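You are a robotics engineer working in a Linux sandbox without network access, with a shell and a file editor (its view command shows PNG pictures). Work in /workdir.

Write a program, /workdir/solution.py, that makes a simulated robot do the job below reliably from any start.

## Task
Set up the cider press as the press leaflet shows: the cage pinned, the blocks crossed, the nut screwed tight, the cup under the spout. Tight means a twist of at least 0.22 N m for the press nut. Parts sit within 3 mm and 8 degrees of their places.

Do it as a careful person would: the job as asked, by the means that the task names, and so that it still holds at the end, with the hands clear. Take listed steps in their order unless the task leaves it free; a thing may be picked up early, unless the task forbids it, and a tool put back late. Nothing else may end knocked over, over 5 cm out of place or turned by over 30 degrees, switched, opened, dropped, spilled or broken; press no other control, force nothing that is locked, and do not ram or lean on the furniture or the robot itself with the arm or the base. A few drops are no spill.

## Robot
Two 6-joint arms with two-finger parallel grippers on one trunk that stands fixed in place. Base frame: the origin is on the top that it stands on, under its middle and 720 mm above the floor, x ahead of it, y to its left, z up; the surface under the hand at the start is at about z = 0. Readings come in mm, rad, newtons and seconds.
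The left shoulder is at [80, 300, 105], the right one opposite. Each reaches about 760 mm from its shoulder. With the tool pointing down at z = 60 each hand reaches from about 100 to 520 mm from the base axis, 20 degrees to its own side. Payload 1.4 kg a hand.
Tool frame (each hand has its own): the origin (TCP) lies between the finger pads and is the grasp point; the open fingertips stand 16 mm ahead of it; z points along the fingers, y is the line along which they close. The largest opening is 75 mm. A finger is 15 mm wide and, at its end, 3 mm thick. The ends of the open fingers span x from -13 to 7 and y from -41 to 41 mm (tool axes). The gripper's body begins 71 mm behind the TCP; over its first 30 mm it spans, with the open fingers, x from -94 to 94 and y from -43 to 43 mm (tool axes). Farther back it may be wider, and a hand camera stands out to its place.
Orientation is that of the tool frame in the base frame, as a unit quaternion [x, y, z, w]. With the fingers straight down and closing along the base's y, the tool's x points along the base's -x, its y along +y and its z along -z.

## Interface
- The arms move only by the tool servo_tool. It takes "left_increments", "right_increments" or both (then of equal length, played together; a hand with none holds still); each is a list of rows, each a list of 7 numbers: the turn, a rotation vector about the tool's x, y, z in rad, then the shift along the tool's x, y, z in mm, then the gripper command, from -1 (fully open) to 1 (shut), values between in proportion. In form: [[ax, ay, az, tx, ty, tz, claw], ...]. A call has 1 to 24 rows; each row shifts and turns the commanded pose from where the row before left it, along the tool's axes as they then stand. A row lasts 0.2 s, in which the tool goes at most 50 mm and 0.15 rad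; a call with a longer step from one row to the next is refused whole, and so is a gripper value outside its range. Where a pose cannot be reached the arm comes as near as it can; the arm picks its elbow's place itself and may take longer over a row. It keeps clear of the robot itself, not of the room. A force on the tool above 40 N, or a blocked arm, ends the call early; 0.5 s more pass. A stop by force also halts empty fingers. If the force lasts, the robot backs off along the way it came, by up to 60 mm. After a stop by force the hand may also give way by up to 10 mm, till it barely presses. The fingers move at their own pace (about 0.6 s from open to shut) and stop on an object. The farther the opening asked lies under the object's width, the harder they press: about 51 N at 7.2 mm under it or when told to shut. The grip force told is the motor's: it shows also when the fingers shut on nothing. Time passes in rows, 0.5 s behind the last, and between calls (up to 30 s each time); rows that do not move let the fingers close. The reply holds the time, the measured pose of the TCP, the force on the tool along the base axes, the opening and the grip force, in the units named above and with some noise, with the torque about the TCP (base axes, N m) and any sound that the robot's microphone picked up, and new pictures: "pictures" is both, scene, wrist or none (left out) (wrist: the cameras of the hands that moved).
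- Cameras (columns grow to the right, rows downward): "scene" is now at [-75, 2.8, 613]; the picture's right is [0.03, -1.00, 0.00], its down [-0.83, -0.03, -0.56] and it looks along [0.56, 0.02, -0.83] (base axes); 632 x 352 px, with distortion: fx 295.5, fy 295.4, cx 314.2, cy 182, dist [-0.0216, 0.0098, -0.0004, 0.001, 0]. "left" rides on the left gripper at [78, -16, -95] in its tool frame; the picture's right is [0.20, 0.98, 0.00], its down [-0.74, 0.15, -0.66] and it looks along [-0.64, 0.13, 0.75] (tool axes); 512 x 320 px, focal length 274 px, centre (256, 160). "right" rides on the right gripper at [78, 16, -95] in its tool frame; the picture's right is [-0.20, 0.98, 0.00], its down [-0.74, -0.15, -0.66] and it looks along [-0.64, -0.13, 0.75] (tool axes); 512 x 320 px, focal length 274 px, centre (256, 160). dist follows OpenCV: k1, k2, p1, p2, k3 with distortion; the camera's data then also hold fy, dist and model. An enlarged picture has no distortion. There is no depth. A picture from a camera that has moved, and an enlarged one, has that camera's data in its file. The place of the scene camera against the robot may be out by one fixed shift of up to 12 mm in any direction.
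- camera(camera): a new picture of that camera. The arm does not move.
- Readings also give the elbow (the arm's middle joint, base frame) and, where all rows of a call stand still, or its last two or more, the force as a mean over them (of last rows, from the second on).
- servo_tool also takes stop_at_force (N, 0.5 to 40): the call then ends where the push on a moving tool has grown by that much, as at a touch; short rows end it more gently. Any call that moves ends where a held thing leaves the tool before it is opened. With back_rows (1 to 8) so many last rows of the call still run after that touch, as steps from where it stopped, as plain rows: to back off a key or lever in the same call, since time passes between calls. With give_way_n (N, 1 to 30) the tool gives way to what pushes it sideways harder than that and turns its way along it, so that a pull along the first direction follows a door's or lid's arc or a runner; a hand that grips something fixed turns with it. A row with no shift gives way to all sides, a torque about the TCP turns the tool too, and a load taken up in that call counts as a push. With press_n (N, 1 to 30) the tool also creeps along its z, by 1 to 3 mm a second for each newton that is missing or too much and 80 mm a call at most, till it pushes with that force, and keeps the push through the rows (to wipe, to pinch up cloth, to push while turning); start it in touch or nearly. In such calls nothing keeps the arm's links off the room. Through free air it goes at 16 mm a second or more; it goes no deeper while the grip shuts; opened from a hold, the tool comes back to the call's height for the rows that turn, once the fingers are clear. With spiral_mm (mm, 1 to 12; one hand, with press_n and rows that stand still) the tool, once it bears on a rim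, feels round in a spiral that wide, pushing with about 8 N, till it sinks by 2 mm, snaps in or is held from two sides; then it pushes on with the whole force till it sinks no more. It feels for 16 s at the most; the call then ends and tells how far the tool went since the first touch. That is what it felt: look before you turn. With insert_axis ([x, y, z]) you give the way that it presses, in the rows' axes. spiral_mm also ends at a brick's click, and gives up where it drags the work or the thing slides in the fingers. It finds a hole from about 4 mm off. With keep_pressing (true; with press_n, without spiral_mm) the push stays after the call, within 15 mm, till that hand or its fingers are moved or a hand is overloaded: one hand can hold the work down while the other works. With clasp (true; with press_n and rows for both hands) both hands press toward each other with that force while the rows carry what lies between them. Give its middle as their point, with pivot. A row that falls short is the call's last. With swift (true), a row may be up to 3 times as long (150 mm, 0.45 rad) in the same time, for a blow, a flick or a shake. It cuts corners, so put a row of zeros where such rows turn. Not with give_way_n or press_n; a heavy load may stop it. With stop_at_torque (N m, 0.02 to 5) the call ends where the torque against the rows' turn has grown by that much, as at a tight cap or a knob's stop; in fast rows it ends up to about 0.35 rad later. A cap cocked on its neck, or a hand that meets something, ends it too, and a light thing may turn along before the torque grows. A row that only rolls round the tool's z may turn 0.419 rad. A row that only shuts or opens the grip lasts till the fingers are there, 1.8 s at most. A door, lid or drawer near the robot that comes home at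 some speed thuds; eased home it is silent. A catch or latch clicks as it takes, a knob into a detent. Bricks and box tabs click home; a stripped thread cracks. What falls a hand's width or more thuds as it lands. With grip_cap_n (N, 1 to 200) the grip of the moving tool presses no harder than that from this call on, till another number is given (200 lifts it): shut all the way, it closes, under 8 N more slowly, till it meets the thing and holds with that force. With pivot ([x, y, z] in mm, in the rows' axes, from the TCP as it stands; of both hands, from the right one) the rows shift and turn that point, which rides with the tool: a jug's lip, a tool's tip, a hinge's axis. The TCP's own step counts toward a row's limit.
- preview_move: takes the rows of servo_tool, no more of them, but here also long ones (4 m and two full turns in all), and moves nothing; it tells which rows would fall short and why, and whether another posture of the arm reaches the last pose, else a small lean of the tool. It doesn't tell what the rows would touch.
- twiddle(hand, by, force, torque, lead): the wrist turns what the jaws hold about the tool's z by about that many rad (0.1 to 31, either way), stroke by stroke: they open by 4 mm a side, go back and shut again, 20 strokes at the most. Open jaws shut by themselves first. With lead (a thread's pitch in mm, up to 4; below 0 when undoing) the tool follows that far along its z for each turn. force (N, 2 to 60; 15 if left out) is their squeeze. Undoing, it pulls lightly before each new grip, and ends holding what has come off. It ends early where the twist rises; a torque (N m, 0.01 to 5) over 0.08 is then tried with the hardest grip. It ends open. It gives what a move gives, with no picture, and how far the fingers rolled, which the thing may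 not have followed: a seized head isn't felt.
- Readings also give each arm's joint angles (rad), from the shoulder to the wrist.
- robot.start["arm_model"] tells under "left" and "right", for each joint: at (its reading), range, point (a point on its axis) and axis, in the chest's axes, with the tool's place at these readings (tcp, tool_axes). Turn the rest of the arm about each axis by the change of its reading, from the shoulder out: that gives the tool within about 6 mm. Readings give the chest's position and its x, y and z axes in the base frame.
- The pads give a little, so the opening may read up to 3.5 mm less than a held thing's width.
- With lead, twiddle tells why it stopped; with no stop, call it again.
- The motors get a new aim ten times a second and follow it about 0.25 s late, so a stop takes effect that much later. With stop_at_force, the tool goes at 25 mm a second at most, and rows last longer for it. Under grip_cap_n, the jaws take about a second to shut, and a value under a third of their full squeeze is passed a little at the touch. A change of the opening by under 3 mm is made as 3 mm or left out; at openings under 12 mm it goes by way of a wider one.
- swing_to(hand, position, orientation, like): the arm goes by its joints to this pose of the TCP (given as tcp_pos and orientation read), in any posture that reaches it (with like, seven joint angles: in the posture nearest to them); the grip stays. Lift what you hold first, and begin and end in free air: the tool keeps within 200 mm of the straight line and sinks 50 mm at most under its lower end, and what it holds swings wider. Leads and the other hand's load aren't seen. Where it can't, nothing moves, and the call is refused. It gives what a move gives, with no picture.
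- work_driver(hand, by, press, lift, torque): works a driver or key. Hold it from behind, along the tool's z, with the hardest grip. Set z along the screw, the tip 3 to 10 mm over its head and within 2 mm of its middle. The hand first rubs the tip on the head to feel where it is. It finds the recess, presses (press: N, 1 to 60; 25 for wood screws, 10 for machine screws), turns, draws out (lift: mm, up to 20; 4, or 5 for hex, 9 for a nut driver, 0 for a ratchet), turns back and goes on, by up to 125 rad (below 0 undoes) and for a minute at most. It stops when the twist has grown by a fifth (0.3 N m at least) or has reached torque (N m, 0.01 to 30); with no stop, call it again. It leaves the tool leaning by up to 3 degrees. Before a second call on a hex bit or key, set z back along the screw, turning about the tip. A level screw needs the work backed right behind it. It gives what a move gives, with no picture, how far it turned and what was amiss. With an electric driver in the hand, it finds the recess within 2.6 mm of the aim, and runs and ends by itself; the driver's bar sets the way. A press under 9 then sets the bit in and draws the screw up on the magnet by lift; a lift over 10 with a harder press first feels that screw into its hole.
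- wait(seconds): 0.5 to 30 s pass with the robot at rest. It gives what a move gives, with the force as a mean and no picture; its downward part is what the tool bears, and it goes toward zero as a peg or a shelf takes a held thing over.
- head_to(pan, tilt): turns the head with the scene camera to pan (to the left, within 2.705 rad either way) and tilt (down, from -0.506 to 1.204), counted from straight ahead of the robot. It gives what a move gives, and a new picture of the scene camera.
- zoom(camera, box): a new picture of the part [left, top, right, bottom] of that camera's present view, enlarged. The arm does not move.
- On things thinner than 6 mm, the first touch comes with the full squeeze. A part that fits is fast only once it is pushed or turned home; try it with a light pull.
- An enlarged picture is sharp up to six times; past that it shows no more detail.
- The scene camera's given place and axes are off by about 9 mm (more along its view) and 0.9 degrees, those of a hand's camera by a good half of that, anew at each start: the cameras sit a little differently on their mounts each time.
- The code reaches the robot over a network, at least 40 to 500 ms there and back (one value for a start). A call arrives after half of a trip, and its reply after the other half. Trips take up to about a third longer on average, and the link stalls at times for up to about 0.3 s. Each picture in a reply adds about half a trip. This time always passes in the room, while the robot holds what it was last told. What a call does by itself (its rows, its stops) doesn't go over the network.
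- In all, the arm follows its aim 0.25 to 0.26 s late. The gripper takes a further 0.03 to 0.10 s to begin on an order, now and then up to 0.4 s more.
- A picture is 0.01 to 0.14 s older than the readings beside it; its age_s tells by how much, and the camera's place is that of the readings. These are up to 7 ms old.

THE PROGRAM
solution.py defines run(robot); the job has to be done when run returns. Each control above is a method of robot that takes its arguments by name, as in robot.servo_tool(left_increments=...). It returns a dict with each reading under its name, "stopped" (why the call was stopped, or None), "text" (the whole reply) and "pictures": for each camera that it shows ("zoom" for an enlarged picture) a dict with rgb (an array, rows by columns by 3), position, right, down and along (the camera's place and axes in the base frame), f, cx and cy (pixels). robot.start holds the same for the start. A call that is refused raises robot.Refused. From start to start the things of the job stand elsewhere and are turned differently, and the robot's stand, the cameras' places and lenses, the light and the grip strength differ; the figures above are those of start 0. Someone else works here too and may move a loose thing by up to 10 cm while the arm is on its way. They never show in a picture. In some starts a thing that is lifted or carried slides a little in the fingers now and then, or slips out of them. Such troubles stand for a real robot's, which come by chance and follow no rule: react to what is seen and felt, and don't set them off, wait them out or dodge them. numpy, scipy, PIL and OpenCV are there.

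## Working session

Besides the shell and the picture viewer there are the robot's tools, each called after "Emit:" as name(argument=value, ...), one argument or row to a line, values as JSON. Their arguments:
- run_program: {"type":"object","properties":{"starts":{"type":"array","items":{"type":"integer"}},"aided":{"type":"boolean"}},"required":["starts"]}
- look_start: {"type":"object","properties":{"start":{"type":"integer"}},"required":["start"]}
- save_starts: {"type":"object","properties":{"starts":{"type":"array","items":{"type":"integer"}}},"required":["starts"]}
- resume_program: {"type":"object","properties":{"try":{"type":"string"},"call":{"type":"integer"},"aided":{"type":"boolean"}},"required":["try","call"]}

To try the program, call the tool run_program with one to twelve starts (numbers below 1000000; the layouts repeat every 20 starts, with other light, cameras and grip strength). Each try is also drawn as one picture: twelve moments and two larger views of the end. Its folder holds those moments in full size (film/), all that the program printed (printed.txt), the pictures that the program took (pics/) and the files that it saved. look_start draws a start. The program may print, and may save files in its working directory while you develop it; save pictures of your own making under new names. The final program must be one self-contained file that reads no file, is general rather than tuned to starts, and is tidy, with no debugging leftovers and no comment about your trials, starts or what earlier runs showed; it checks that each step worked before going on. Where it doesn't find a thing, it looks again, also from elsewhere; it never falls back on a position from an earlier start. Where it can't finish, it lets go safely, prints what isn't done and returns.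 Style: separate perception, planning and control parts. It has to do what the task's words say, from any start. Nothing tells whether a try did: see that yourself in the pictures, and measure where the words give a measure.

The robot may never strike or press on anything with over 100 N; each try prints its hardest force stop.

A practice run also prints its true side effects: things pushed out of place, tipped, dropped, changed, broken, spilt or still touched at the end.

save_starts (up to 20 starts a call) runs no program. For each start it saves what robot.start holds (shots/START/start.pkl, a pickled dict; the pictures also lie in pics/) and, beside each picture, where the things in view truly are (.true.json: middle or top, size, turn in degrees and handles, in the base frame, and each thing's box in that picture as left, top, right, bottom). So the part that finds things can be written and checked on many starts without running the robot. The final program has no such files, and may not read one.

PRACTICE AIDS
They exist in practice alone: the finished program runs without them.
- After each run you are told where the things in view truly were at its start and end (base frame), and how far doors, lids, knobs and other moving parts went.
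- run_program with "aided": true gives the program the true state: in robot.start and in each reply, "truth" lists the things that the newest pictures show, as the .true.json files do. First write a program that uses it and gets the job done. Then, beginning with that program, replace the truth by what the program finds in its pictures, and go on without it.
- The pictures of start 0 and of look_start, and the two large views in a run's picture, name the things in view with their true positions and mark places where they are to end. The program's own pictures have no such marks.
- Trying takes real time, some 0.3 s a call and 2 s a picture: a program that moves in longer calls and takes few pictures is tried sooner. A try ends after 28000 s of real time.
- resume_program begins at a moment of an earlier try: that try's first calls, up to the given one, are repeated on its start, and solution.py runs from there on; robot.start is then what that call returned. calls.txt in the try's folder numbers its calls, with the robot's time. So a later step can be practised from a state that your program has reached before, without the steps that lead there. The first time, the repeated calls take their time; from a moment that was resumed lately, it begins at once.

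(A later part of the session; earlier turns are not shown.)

```bash
cd /workdir; wc -l src/*.py dev/*.py
```

```text
   170 src/a_geometry.py
   430 src/b_shapes.py
   254 src/c_vision.py
   190 src/d_search.py
   260 src/e_world.py
   209 src/f_watch.py
   468 src/g_plan.py
   130 src/h_control.py
   255 src/i_skills.py
   274 src/j_job.py
    13 dev/armfit.py
    39 dev/armfit2.py
    50 dev/cal2.py
    19 dev/cal3.py
    12 dev/cal4.py
    19 dev/camoff.py
    15 dev/camoff2.py
    14 dev/common.py
    31 dev/cup.py
    33 dev/det0.py
    70 dev/dims.py
    44 dev/exp8.py
    31 dev/exp9.py
    67 dev/explore.py
    54 dev/fake.py
    16 dev/fake1.py
    50 dev/fing.py
     2 dev/ident.py
    66 dev/kin.py
    20 dev/lag.py
    13 dev/lag2.py
    14 dev/lag3.py
    14 dev/lag4.py
    24 dev/lagfit.py
    30 dev/lagfit2.py
    12 dev/look.py
    29 dev/mklay.py
    14 dev/mont.py
    28 dev/ops8.py
    20 dev/ov.py
    80 dev/perc.py
    28 dev/plan0.py
    21 dev/plan1.py
    48 dev/plan2.py
    76 dev/rec.py
    45 dev/replay.py
    43 dev/show.py
     2 dev/sub.py
    31 dev/surv.py
    10 dev/t1.py
     8 dev/t2.py
     9 dev/t3.py
    17 dev/t4.py
     8 dev/t5.py
    17 dev/t6.py
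    15 dev/t7.py
  3961 total
```

```bash
cd /workdir; cat src/a_geometry.py src/b_shapes.py
```

```text
"""Sets up the cider press as its leaflet shows.

The file has these parts: geometry, shapes, perception, planning, control and the job itself.
Lengths are in mm and angles in rad. A pose is a 4 x 4 matrix; a twist is (shift, turn).
"""
import functools
import itertools
import math

import cv2
import numpy as np
from scipy.spatial import ConvexHull
from scipy.spatial.transform import Rotation

# ======================================================================================
# Geometry and arm kinematics
# ======================================================================================

SIDE = {"left": 1, "right": -1}
JOINT_LOW = np.array([-2.583, -1.535, 0.035, -1.535, 0.035, -2.059])
JOINT_HIGH = np.array([3.019, 2.059, 3.054, 1.535, 3.106, 2.059])
UPPER_ARM, FOREARM, FOREARM_BEND, WRIST = 264.0, 252.24, 0.2402, 74.0
TCP_FROM_WRIST, CAMERA_AT = np.array([44.0, 0.0, 166.2]), np.array([77.8, -16.1, -95.0])
UP = np.array([0.0, 0.0, 1.0])


def rot(vector):
    return cv2.Rodrigues(np.array(vector, float))[0]


def rotvec(R):
    return Rotation.from_matrix(R).as_rotvec()


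def rx(a):
    c, s = math.cos(a), math.sin(a)
    return np.array([[1, 0, 0], [0, c, -s], [0, s, c]])


def ry(a):
    c, s = math.cos(a), math.sin(a)
    return np.array([[c, 0, s], [0, 1, 0], [-s, 0, c]])


def rz(a):
    c, s = math.cos(a), math.sin(a)
    return np.array([[c, -s, 0], [s, c, 0], [0, 0, 1]])


def pose(p=(0, 0, 0), R=None):
    T = np.eye(4)
    T[:3, 3] = p
    if R is not None:
        T[:3, :3] = R
    return T


def inv(T):
    return pose(-T[:3, :3].T @ T[:3, 3], T[:3, :3].T)


def apply(T, points):
    return np.asarray(points, float) @ T[:3, :3].T + T[:3, 3]


def unit(v):
    v = np.asarray(v, float)
    return v / (np.linalg.norm(v, axis=-1, keepdims=True) + 1e-12)


def norm(v):
    return float(np.linalg.norm(v))


def skew(v):
    return np.array([[0, -v[2], v[1]], [v[2], 0, -v[0]], [-v[1], v[0], 0]])


def wrap(a):
    return (a + np.pi) % (2 * np.pi) - np.pi


def moved(T, twist):
    """The pose after a twist in its own axes."""
    return T @ pose(twist[:3], rot(twist[3:]))


def twist_between(A, B):
    D = inv(A) @ B
    return np.concatenate([D[:3, 3], rotvec(D[:3, :3])])


def shifted(T, shift):
    """The pose after a shift along the base axes."""
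    return pose(T[:3, 3] + shift, T[:3, :3])


def adjoint(T):
    """Takes a twist in the axes of T to one about the origin of T's parent frame."""
    A = np.zeros((6, 6))
    A[:3, :3] = A[3:, 3:] = T[:3, :3]
    A[:3, 3:] = skew(T[:3, 3]) @ T[:3, :3]
    return A


def heading(T):
    return math.atan2(T[1, 0], T[0, 0])


def tilt(T):
    return math.acos(np.clip(T[2, 2], -1, 1))


def facing_down(direction):
    """The least turn that makes a direction point down."""
    axis = np.cross(unit(direction), -UP)
    return rot(math.acos(-unit(direction)[2]) * (unit(axis) if norm(axis) > 1e-6 else np.array([1.0, 0, 0])))


def tool_pose(p, yaw=0.0, lean=0.0):
    """Fingers down, leaning by `lean` toward the heading `yaw`; the camera is on the near side."""
    return pose(p, rz(yaw) @ ry(np.pi - lean))


def link_frames(hand, q):
    """The frames of the six joints and of the tool."""
    s = SIDE[hand]
    frames = [pose([60, 300 * s, 105], rz(-s * q[0]))]
    for p, R in (([20, 0, 0], ry(q[1])), ([0, 0, UPPER_ARM], ry(q[2])), ([-60, 0, 245], ry(q[3])),
                 ([0, 0, WRIST], rx(-s * (q[4] - np.pi / 2))), ([0, 0, 0], rz(-s * q[5])), (TCP_FROM_WRIST, None)):
        frames.append(frames[-1] @ pose(p, R))
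    return frames


def joint_twists(hand, frames):
    """6 x 6: the twist about the base origin that each joint gives per rad."""
    s = SIDE[hand]
    axes = np.array([F[:3, k] * sign for F, k, sign in zip(frames, (2, 1, 1, 1, 0, 2), (-s, 1, 1, 1, -s, -s))])
    return np.vstack([np.cross([F[:3, 3] for F in frames[:6]], axes).T, axes.T])


def forward(hand, q):
    return link_frames(hand, q)[-1]


def inverse(hand, T):
    """The joint angles (elbow up) for a tool pose, or None beyond the arm's length."""
    s = SIDE[hand]
    wrist = T[:3, 3] - T[:3, :3] @ TCP_FROM_WRIST - [60, 300 * s, 105]
    swing = math.atan2(wrist[1], wrist[0])
    R = rz(-swing) @ T[:3, :3]
    pitch = math.atan2(R[0, 2], R[2, 2])
    pitch += 2 * np.pi * (pitch < -1)
    out = math.hypot(wrist[0], wrist[1]) - 20 - WRIST * math.sin(pitch)
    high = wrist[2] - WRIST * math.cos(pitch)
    cosine = (out ** 2 + high ** 2 - UPPER_ARM ** 2 - FOREARM ** 2) / (2 * UPPER_ARM * FOREARM)
    if abs(cosine) > 1:
        return None
    bend = math.acos(cosine)
    shoulder = math.atan2(out, high) - math.atan2(FOREARM * math.sin(bend), UPPER_ARM + FOREARM * cosine)
    elbow = bend + FOREARM_BEND
    return np.array([-s * swing, shoulder, elbow, pitch - shoulder - elbow,
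                     np.pi / 2 + s * math.asin(max(-1, min(1, R[1, 2]))), -s * math.atan2(R[1, 0], R[1, 1])])


def joint_room(q):
    """How far a posture is from the joints' ends and from the stretched arm."""
    if q is None:
        return -1.0
    return min((q - JOINT_LOW).min(), (JOINT_HIGH - q).min(), q[2] - FOREARM_BEND - 0.25)


# ======================================================================================
# Shapes: the edges that a camera sees of a thing, and the convex solids that it fills
# ======================================================================================

PLAIN, DARK, RED = 0, 1, 2  # how a face differs from what lies behind its outline


def spread_over(lengths, spacing):
    """Evenly spaced marks on a chain of edges: the edge of each and its share of that edge."""
    ends = np.cumsum(lengths)
    marks = np.arange(spacing / 2, lengths.sum() - 1e-6, spacing)
    k = np.searchsorted(ends, marks)
    return k, 1 - (ends[k] - marks) / lengths[k]


def levers(points):
    """How far the points reach from each axis."""
    return np.sqrt(((points ** 2).sum(1)[:, None] - points ** 2).max(0))


class Solids:
    """Convex solids as arrays of corners and of face planes; each has a ball round it and a wanted slack."""

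    def __init__(self, corners, planes, centres, radii, slack):
        self.corners, self.planes, self.centres, self.radii, self.slack = corners, planes, centres, radii, slack

    @staticmethod
    def padded(arrays, axis):
        size = max(a.shape[axis] for a in arrays)
        return [np.take(a, np.arange(size) % a.shape[axis], axis) for a in arrays]

    @staticmethod
    def around(clouds, slack):
        planes = [np.unique(ConvexHull(c).equations.round(4), axis=0) for c in clouds]
        centres = np.array([(c.min(0) + c.max(0)) / 2 for c in clouds])
        radii = np.array([np.linalg.norm(c - m, axis=1).max() for c, m in zip(clouds, centres)])
        return Solids(np.array(Solids.padded(clouds, 0)), np.array(Solids.padded(planes, 0)), centres, radii,
                      np.array(slack, float))

    @staticmethod
    def joined(parts):
        return Solids(np.vstack(Solids.padded([p.corners for p in parts], 1)),
                      np.vstack(Solids.padded([p.planes for p in parts], 1)), np.vstack([p.centres for p in parts]),
                      np.hstack([p.radii for p in parts]), np.hstack([p.slack for p in parts]))

    def at(self, T):
        return Solids(apply(T, self.corners), self.planes @ inv(T), apply(T, self.centres), self.radii, self.slack)

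    def gap_to(self, other, most=30.0):
        """A lower bound of the free distance between the two sets, less their slack; `most` at the most."""
        slack = self.slack[:, None] + other.slack
        apart = np.linalg.norm(self.centres[:, None] - other.centres, axis=-1) - self.radii[:, None] - other.radii
        i, k = np.nonzero(apart - slack < most)
        mine, theirs = self.planes[i], other.planes[k]
        gaps = ((theirs[..., :3] @ self.corners[i].transpose(0, 2, 1)).min(2) + theirs[..., 3]).max(1) - slack[i, k]
        near = gaps < most
        back = (mine[near, :, :3] @ other.corners[k[near]].transpose(0, 2, 1)).min(2) + mine[near, :, 3]
        return np.maximum(gaps[near], back.max(1) - slack[i, k][near]).min(initial=most)

    def hide(self, points, eye_at, margin=0.0):
        """Which points these solids, grown by the margin, hide from the eye."""
        rays = points - eye_at
        along = rays @ (self.centres - eye_at).T
        length = (rays ** 2).sum(1)[:, None]
        share = np.clip(along / length, 0, 1)
        miss = ((self.centres - eye_at) ** 2).sum(1) - 2 * share * along + share ** 2 * length
        ray, solid = np.nonzero(miss < (self.radii + max(margin, 0)) ** 2)
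        height = (self.planes[..., :3] @ eye_at + self.planes[..., 3] - margin)[solid]
        rate = (self.planes[solid, :, :3] @ rays[ray, :, None])[..., 0]
        cut = -height / np.where(abs(rate) < 1e-9, 1e-9, rate)
        enter, leave = np.where(rate < 0, cut, 0).max(1), np.where(rate >= 0, cut, 1).min(1)
        result = np.zeros(len(points), bool)
        result[ray[np.maximum(enter, 0) < np.minimum(leave, 1)]] = True
        return result

    def top_under(self, points):
        """The height of the highest solid under or over each point, and 0 where there is none."""
        side = self.planes[..., :2] @ points[:, :2].T + self.planes[..., 3:]
        rise = self.planes[..., 2:3]
        cut = -side / np.where(abs(rise) < 1e-6, 1e-6, rise)
        top, foot = np.where(rise > -1e-6, cut, np.inf).min(1), np.where(rise > -1e-6, -np.inf, cut).max(1)
        return np.where(top > foot, top, 0).max(0)


class Shape:
    def __init__(self):
        self.rows, self.clouds, self.slack = [], [], []

    def edge(self, a, b, n1, n2, weight=1.0, look=PLAIN, smooth=False):
        """An edge between faces with these normals. A smooth one shows only as an outline."""
        self.rows.append([*a, *b, *unit(n1), *unit(n2), weight, look, smooth])

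    def solid(self, corners, slack=0.0):
        self.clouds.append(np.array(corners, float))
        self.slack.append(slack)

    def brick(self, xs, ys, zs, slack=0.0):
        self.solid(list(itertools.product(xs, ys, zs)), slack)

    def cylinder(self, r, z0, z1, at=(0, 0), r1=None, slack=0.0):
        sides = 16 if r > 40 else 10
        self.solid([[at[0] + radius * math.cos(a), at[1] + radius * math.sin(a), z]
                    for a in np.arange(sides) * 2 * np.pi / sides for radius, z in ((r, z0), (r1 or r, z1))], slack)

    def prism(self, outline, z0, z1, at=np.eye(4), weights=(0.3, 1, 1), look=PLAIN, bevel=0.0, solid=True, skip=()):
        """An anticlockwise outline drawn up from z0 to z1; weights are for foot, upright and top edges."""
        P = np.array([[x, y, 0.0] for x, y in outline])
        sides = unit(np.cross(np.roll(P, -1, 0) - P, UP))

        def add(a, b, n1, n2, weight, smooth=False):
            inward = -bevel * (n1 + n2) * (not smooth)
            if weight:
                self.edge(*apply(at, [a + inward, b + inward]), at[:3, :3] @ n1, at[:3, :3] @ n2, weight, look, smooth)

        for i in set(range(len(P))) - set(skip):
            a, b = P[i], P[(i + 1) % len(P)]
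            add(a + z0 * UP, b + z0 * UP, sides[i], -UP, weights[0])
            add(a + z0 * UP, a + z1 * UP, sides[i - 1], sides[i], weights[1], sides[i - 1] @ sides[i] > 0.9)
            add(a + z1 * UP, b + z1 * UP, sides[i], UP, weights[2])
        if solid:
            self.solid(apply(at, np.vstack([P + z0 * UP, P + z1 * UP])))

    def box(self, x0, x1, y0, y1, z0, z1, **style):
        self.prism([(x0, y0), (x1, y0), (x1, y1), (x0, y1)], z0, z1, **style)

    def lathe(self, profile, at=(0, 0), look=PLAIN, arc=(0, 2 * np.pi), steps=32, outline=1.0):
        """The edges of a turned body. The profile (radius, z, weight of that rim) runs out, up and in again."""
        P = np.array(profile, float)
        angles = np.linspace(*arc, steps + 1)
        along = np.diff(P[:, :2], axis=0)
        normals = unit(np.stack([along[:, 1], -along[:, 0]], 1))
        half = (angles[1] - angles[0]) / 2

        def turned(r, z, a):
            return np.array([r * math.cos(a), r * math.sin(a), z])

        centre = np.array([*at, 0.0])
        for a, b in zip(angles, angles[1:]):
            for i, (r, z, weight) in enumerate(P):
                if 0 < i < len(P) - 1 and weight:
                    mean = r * (1 + half ** 2 / 3)
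                    self.edge(centre + turned(mean, z, a), centre + turned(mean, z, b),
                              turned(*normals[i - 1], a + half), turned(*normals[i], a + half), weight, look)
                if i < len(P) - 1 and outline and normals[i, 0] > 0.6 and abs(along[i, 1]) > 3.5:
                    self.edge(centre + turned(r, z, a), centre + turned(*P[i + 1, :2], a),
                              turned(*normals[i], a - half), turned(*normals[i], a + half), outline, look, True)

    def finish(self):
        self.rows = rows = np.array(self.rows, float).reshape(-1, 15)
        self.a, self.b, self.n1, self.n2 = (rows[:, i:i + 3] for i in (0, 3, 6, 9))
        self.weight, self.look, self.smooth = rows[:, 12], rows[:, 13].astype(int), rows[:, 14] > 0
        self.solids = Solids.around(self.clouds, self.slack)
        every = np.vstack(self.clouds)
        self.hull = every[ConvexHull(every).vertices]
        self.centre = (every.min(0) + every.max(0)) / 2
        self.radius = np.linalg.norm(every - self.centre, axis=1).max()
        self.levers = levers(every - self.centre)
        k, share = spread_over(np.linalg.norm(self.b - self.a, axis=1), 4.0)
        self.skin = np.vstack([self.hull, self.a[k] + share[:, None] * (self.b - self.a)[k]])
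        return self


class Group:
    """Several shapes, each at its pose, taken as one."""

    def __init__(self, members):
        self.a, self.b = (np.vstack([apply(T, getattr(s, end)) for s, T in members]) for end in "ab")
        self.n1, self.n2 = (np.vstack([getattr(s, n) @ T[:3, :3].T for s, T in members]) for n in ("n1", "n2"))
        self.weight, self.look, self.smooth = (np.hstack([getattr(s, name) for s, _ in members])
                                               for name in ("weight", "look", "smooth"))
        self.solids = Solids.joined([s.solids.at(T) for s, T in members])
        self.centre = self.a.mean(0)
        self.radius = np.linalg.norm(self.a - self.centre, axis=1).max()
        self.levers = levers(self.a - self.centre)


FLOOR, POMACE, SPINDLE_TOP = 50.5, 108.2, 209.0
EYE_X, LOW_EYE, HIGH_EYE, PIN_SHAFT, KNOB_Y = 86.8, (40.7, 55.3), (57.2, 72.3), 39.1, 34.0
BOARD_TOP, TIP = 10.0, 16.0
PAD = np.array([1.0, 0.0, 12.0])  # the middle of the pads' grip, in tool axes


def spout_shape(s):
    for y in (9.1, -12):
        s.box(-125, -101, y, y + 2.9, 45.2, 58.5, look=RED, weights=(1, 1, 1), skip=(1,))
    s.box(-125, -101, -9.1, 9.1, 45.2, FLOOR, look=RED, weights=(1, 0, 1), skip=(0, 1, 2))
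    return s.finish()


def press_shape():
    """The spindle is the z axis and the spout points along -x."""
    s = Shape()
    s.lathe([(0, 45, 0), (99.9, 45, 0.7), (101, 60.35, 0.7), (99.35, 63.1, 0.6), (95.9, 60.8, 0.5), (95.2, FLOOR, 0),
             (0, FLOOR, 0)], look=RED, arc=(-3.017, 3.017), steps=40)
    s.cylinder(98, 0, 50, r1=99)
    for a in np.radians(np.arange(-150, 151, 30)):
        s.solid([[r * math.cos(a + b), r * math.sin(a + b), z]
                 for b in (-0.25, 0.25) for r in (99.5, 101) for z in (50, 60.5)], slack=2)
    s.lathe([(90, FLOOR, 0), (63.2, FLOOR, 0.7), (63.2, 104, 1), (59.1, POMACE, 0.5), (0, POMACE, 0)], steps=40)
    s.cylinder(63.2, FLOOR, 104)
    s.cylinder(63.2, 104, POMACE, r1=59.1)
    s.lathe([(0, POMACE, 0), (5.6, POMACE, 0), (5.6, 203, 0), (3.85, SPINDLE_TOP, 1), (0, SPINDLE_TOP, 0)], steps=24)
    s.cylinder(5.6, POMACE, 203, slack=1)
    s.cylinder(5.6, 203, SPINDLE_TOP, r1=3.85, slack=2)
    return spout_shape(s)


def eyes_shape(s, eye_foot, eye_top):
    for side in (1, -1):
        s.lathe([(0, eye_foot, 0), (8.14, eye_foot, 1), (8.14, eye_top, 1), (5.05, eye_top, 0.5), (4, eye_top - 1.5, 0)],
                at=(side * EYE_X, 0), look=DARK, steps=20)
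        s.cylinder(8.14, eye_foot, eye_top, (side * EYE_X, 0))
        s.solid([[side * x, y, z] for x, y in ((77, 4), (74, 21), (92, 7), (85, 3)) for z in (eye_foot, eye_top)])
    return s.finish()


def half_shape(eye_foot, eye_top):
    """The cage's axis is the z axis, the staves stand at y > 0 and the eyes lie on the x axis."""
    s = Shape()
    for a in np.radians(np.arange(10, 180, 20)):
        s.box(65.25, 75.27, -9.84, 9.84, 0, 85, at=pose(R=rz(a)), weights=(0.3, 0.6, 1), bevel=0.3)
    angles = np.linspace(0.02, np.pi - 0.02, 19)
    rim = np.column_stack([np.cos(angles), np.sin(angles), 0 * angles])
    for foot, top in ((10, 23.5), (50, 63.6)):
        for a, b in zip(rim, rim[1:]):
            s.edge(76.7 * a + foot * UP, 76.7 * b + foot * UP, a + b, -UP, 1, DARK, True)
            s.edge(75.2 * a + top * UP, 75.2 * b + top * UP, a + b, 0.02 * UP - a - b, 1, DARK, True)
        for a in np.radians(np.arange(20, 170, 20)):
            s.solid([[r * math.cos(a + b), r * math.sin(a + b), z]
                     for b in (-0.175, 0.175) for r in (75.5, 77.2) for z in (foot, top)])
    return eyes_shape(s, eye_foot, eye_top)


def pin_shape():
    s = Shape()
    s.lathe([(0, 53.3, 0), (8.5, 53.3, 1), (8.5, 68.45, 1), (7, 70, 1), (0, 70, 0)], steps=20)
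    s.lathe([(0, PIN_SHAFT, 0), (6.65, PIN_SHAFT, 1), (6.65, 53.3, 0), (0, 53.3, 0)], steps=20)
    s.lathe([(0, 0, 0), (2, 0, 0.7), (3.16, 2.5, 0), (3.16, PIN_SHAFT, 0), (0, PIN_SHAFT, 0)], steps=20)
    s.cylinder(8.5, 53.3, 69.3)
    s.cylinder(6.65, PIN_SHAFT, 53.3)
    s.cylinder(3.16, 0, PIN_SHAFT, r1=3.2)
    return s.finish()


def lid_shape():
    """The straight side runs along the x axis; the knob stands at y > 0."""
    s = Shape()
    arc = [(62.46 * math.cos(a), 62.46 * math.sin(a)) for a in np.linspace(0.0152, np.pi - 0.0152, 21)]
    notch = [(-7.9, 0.95), (-7.9, 7.9), (7.9, 7.9), (7.9, 0.95)]
    s.prism(arc + notch, 0, 11.1, weights=(0.5, 1, 1), solid=False)
    for piece in (arc[:10] + notch[3:], arc[11:] + notch[:1], arc[9:12] + notch[1:3]):
        s.solid([[x, y, z] for x, y in piece for z in (0, 11.1)])
    s.lathe([(20, 11.1, 0), (7.45, 11.1, 0.7), (7.45, 28.6, 1), (6.34, 31, 0.6), (0, 31, 0)], at=(0, KNOB_Y), steps=20)
    s.cylinder(7.45, 11.1, 29.2, (0, KNOB_Y))
    return s.finish()


def block_shape():
    s = Shape()
    s.box(-44, 44, -11, 11, 0, 22, weights=(0.5, 1, 1), bevel=0.3)
    return s.finish()


def plate_shape():
    s = Shape()
    s.box(-45, 45, -24, 24, 0, 12, weights=(0.7, 1, 1), bevel=0.3, look=RED)
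    s.lathe([(20, 12, 0), (7, 12, 1), (7, 0, 0)], steps=20)
    return s.finish()


def washer_shape():
    s = Shape()
    s.lathe([(0, 0.4, 0), (17.44, 0.4, 0.6), (17.44, 9.7, 1), (7.3, 9.7, 1), (7.3, 0, 0)], steps=24)
    s.cylinder(17.6, 0, 10)
    return s.finish()


def nut_shape():
    """The wings lie along the x axis."""
    s = Shape()
    s.lathe([(0, 0.4, 0), (15.44, 0.4, 0.6), (15.44, 25.1, 1), (6, 25.1, 0.7), (6, 0, 0)], steps=24, look=DARK)
    s.cylinder(15.6, 0, 25.5)
    for a in (0, np.pi):
        s.box(15, 40, -4.8, 4.8, 11.25, 22.3, at=pose(R=rz(a)), weights=(1, 1, 1), look=DARK, bevel=0.3, skip=(3,))
    return s.finish()


def cup_shape():
    s = Shape()
    s.lathe([(0, 0.2, 0), (22.8, 0.2, 0.2), (26.1, 4.6, 0.4), (27.9, 38, 0.7), (25.1, 38, 1), (25, 3.3, 0.6), (0, 3.3, 0)],
            steps=24, outline=0.6)
    s.cylinder(24, 0, 3)
    for a in np.arange(10) * np.pi / 5:
        s.solid([[r * math.cos(a + b), r * math.sin(a + b), z] for b in (-0.315, 0.315)
                 for r, z in ((25.9, 3), (26.6, 3), (26, 38), (28.2, 38))], slack=0.5)
    return s.finish()


def cage_board_shape():
    s = Shape()
    s.box(-124.5, 124.5, -149.5, 149.5, 0, BOARD_TOP, weights=(0.5, 0, 1))
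    for at in PIN_HOLDERS:
        s.lathe([(20, BOARD_TOP, 0), (10.9, BOARD_TOP, 0.5), (10.9, 43.1, 1), (5, 44, 0)], at=at, steps=16)
        s.cylinder(10.9, BOARD_TOP, 43.5, at)
    return s.finish()


def block_board_shape():
    s = Shape()
    s.box(-139.5, 139.5, -134.5, 134.5, 0, BOARD_TOP, weights=(0.5, 0, 1))
    for y in (54.5, 114.5):
        s.box(83, 138.4, y - 3.8, y + 3.8, BOARD_TOP, 17, weights=(1, 2, 2))
    return s.finish()


def leaflet_shape():
    s = Shape()
    s.box(0, 1.5, -211, 211, 0, 302.5, at=pose([-96, 0, 3.6], ry(0.527)), weights=(1, 1, 1), solid=False)
    s.box(-94, 97.6, -211, 211, 0, 1.5, weights=(0, 0, 1))
    s.solid([[x, y, z] for x, z in ((-96, 3.6), (56, 265), (58, 263), (50, 3.6)) for y in (-211, 211)], slack=4)
    return s.finish()


def finger_shape(side):
    """In tool axes, with the gripper shut. The sections are z, front x, inner y, outer y and back x."""
    s = Shape()
    sections = [(TIP, 6.7, 0.27, 2.83, -4), (2.4, 7.1, 0.17, 5.04, -16.1), (-11.8, 7.25, 1.05, 7.53, -29.1),
                (-32, 7.5, 2.28, 15.8, -47.5), (-46, 7.4, 3.1, 21.8, -60.1)]
    rings = [np.array([[front, side * inner, z], [front, side * outer, z], [back, side * outer, z], [back, side * inner, z]])
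             for z, front, inner, outer, back in sections]
    for n, (A, B) in enumerate(zip(rings, rings[1:])):
        faces = [side * np.cross(B[k] - A[(k + 1) % 4], B[(k + 1) % 4] - A[k]) for k in range(4)]
        for k in range(4):
            s.edge(A[k], B[k], faces[k - 1], faces[k], 1, DARK, True)
            if n == 0:
                s.edge(A[k], A[(k + 1) % 4], faces[k], UP, 2, DARK, True)
        s.solid(np.vstack([A, B]), slack=(0, 0.5, 1.5, 2)[n])
    s.solid([[x, side * y, z] for x, z in ((7.5, -46), (7.5, -70), (-93, -70), (-93, -47), (-55, -38))
             for y in (3, 27)], slack=3)
    return s.finish()


def palm_solids(hand):
    """In tool axes: the finger rails, the motor, and the camera on its stalk."""
    s = Shape()
    s.brick((-94, 8), (-45, 45), (-62, -90), slack=3)
    s.cylinder(30, -145, -90, (-44, 0), slack=4)
    s.brick((-20, 85), sorted((6 * SIDE[hand], -22 * SIDE[hand])), (-113, -128), slack=5)
    s.brick((74, 108), sorted((SIDE[hand], -33 * SIDE[hand])), (-97, -130), slack=5)
    return s.finish().solids


def link_solids():
    """The solids that ride with each of the first five joints, in that joint's frame."""
    links = [Shape() for _ in range(5)]
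    links[0].brick((-38, 55), (-42, 42), (-60, 36), slack=5)
    links[1].brick((-26, 26), (-30, 30), (30, 200), slack=8)
    links[1].brick((-36, 36), (-46, 46), (185, 300), slack=8)
    links[2].brick((-88, 20), (-36, 36), (-30, 75), slack=8)
    links[2].brick((-84, -36), (-26, 26), (75, 210), slack=8)
    links[2].brick((-92, -28), (-38, 38), (200, 277), slack=8)
    links[3].brick((-85, 34), (-38, 38), (0, 104), slack=6)
    links[4].brick((-42, 42), (-33, 33), (-32, 30), slack=6)
    return [s.finish().solids for s in links]


def stand_solids():
    """The feet of both arms and the column of the head."""
    s = Shape()
    for y in (300, -300):
        s.brick((22, 98), (y - 101, y + 101), (0, 5), slack=2)
        s.brick((22, 98), (y - 40, y + 40), (0, 60), slack=4)
    s.cylinder(50, 0, 20, slack=5)
    s.solid([[x + dx, y, z] for x, z in ((0, 0), (-110, 480)) for dx in (-45, 35) for y in (-40, 40)], slack=10)
    return s.finish().solids


PIN_HOLDERS = ((-94.5, -109.5), (-39.5, -109.5))
FINGERS = {side: finger_shape(side) for side in (1, -1)}
PALMS = {hand: palm_solids(hand) for hand in SIDE}
LINKS = link_solids()
STAND = stand_solids()


def fingers_shape(gap):
    return Group([(FINGERS[side], pose([0, side * gap / 2, 0])) for side in (1, -1)])


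@functools.lru_cache(64)
def gripper_solids(hand, gap):
    return Solids.joined([fingers_shape(gap).solids, PALMS[hand]])


def arm_solids(hand, q):
    return Solids.joined([link.at(F) for link, F in zip(LINKS, link_frames(hand, q))])


class Kind:
    """A sort of thing.

    folds: how often it looks the same in a full turn (0: it is round); lean: how far it may tilt on a board's edge;
    falls: its directions that may point down after a fall; mark: the edges that tell it from a look-alike;
    colour: a test on its brightness, redness and yellowness against its surroundings;
    cell and contrast: how coarsely it is searched for.
    """

    def __init__(self, name, shape, folds=1, count=1, lean=0.0, falls=(), mark=None, colour=None, cell=3.0, contrast=0.05):
        self.name, self.shape, self.folds, self.count, self.lean, self.falls = name, shape, folds, count, lean, falls
        self.mark, self.colour, self.cell, self.contrast = mark, colour, cell, contrast


HALF_FALLS = ((0, 1, 0), (0, -1, -0.1), (0, 0, 1))
PRESS = Kind("press", press_shape(), mark=spout_shape(Shape()))
LEAFLET = Kind("leaflet", leaflet_shape(), colour=lambda b, r, y: b - r - y > 0.3, cell=6.0, contrast=0.25)
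LOW_HALF = Kind("low-eyed half", half_shape(*LOW_EYE), lean=0.3, falls=HALF_FALLS, mark=eyes_shape(Shape(), *LOW_EYE))
HIGH_HALF = Kind("high-eyed half", half_shape(*HIGH_EYE), lean=0.3, falls=HALF_FALLS, mark=eyes_shape(Shape(), *HIGH_EYE))
PIN = Kind("pin", pin_shape(), folds=0, count=2, falls=[(1, 0, -0.1)], colour=lambda b, r, y: math.hypot(r, y) > 0.15)
LID = Kind("lid", lid_shape(), count=2, lean=0.2, falls=[(0, -0.6, 0.8)])
BLOCK = Kind("block", block_shape(), folds=2, count=4, lean=0.26, falls=[(1, 0, 0)], colour=lambda b, r, y: abs(r) > 0.08)
PLATE = Kind("plate", plate_shape(), folds=2, lean=0.3, colour=lambda b, r, y: r > 0.3)
WASHER = Kind("washer", washer_shape(), folds=0, lean=0.65, falls=[(1, 0, 0)], colour=lambda b, r, y: math.hypot(r, y) > 0.15)
NUT = Kind("nut", nut_shape(), folds=2, lean=0.5, falls=[(0, 1, 0), (0, 0, 1)], colour=lambda b, r, y: b < -0.25)
CUP = Kind("cup", cup_shape(), folds=0, lean=0.45, falls=[(1, 0, -0.05), (0, 0, 1)])
CAGE_BOARD = Kind("cage board", cage_board_shape())
BLOCK_BOARD = Kind("block board", block_board_shape())
HALVES, BOARDS = (HIGH_HALF, LOW_HALF), (CAGE_BOARD, BLOCK_BOARD)
PARTS = HALVES + (PLATE, NUT, CUP, BLOCK, LID, WASHER, PIN)
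KINDS = (PRESS, LEAFLET) + PARTS + BOARDS
```

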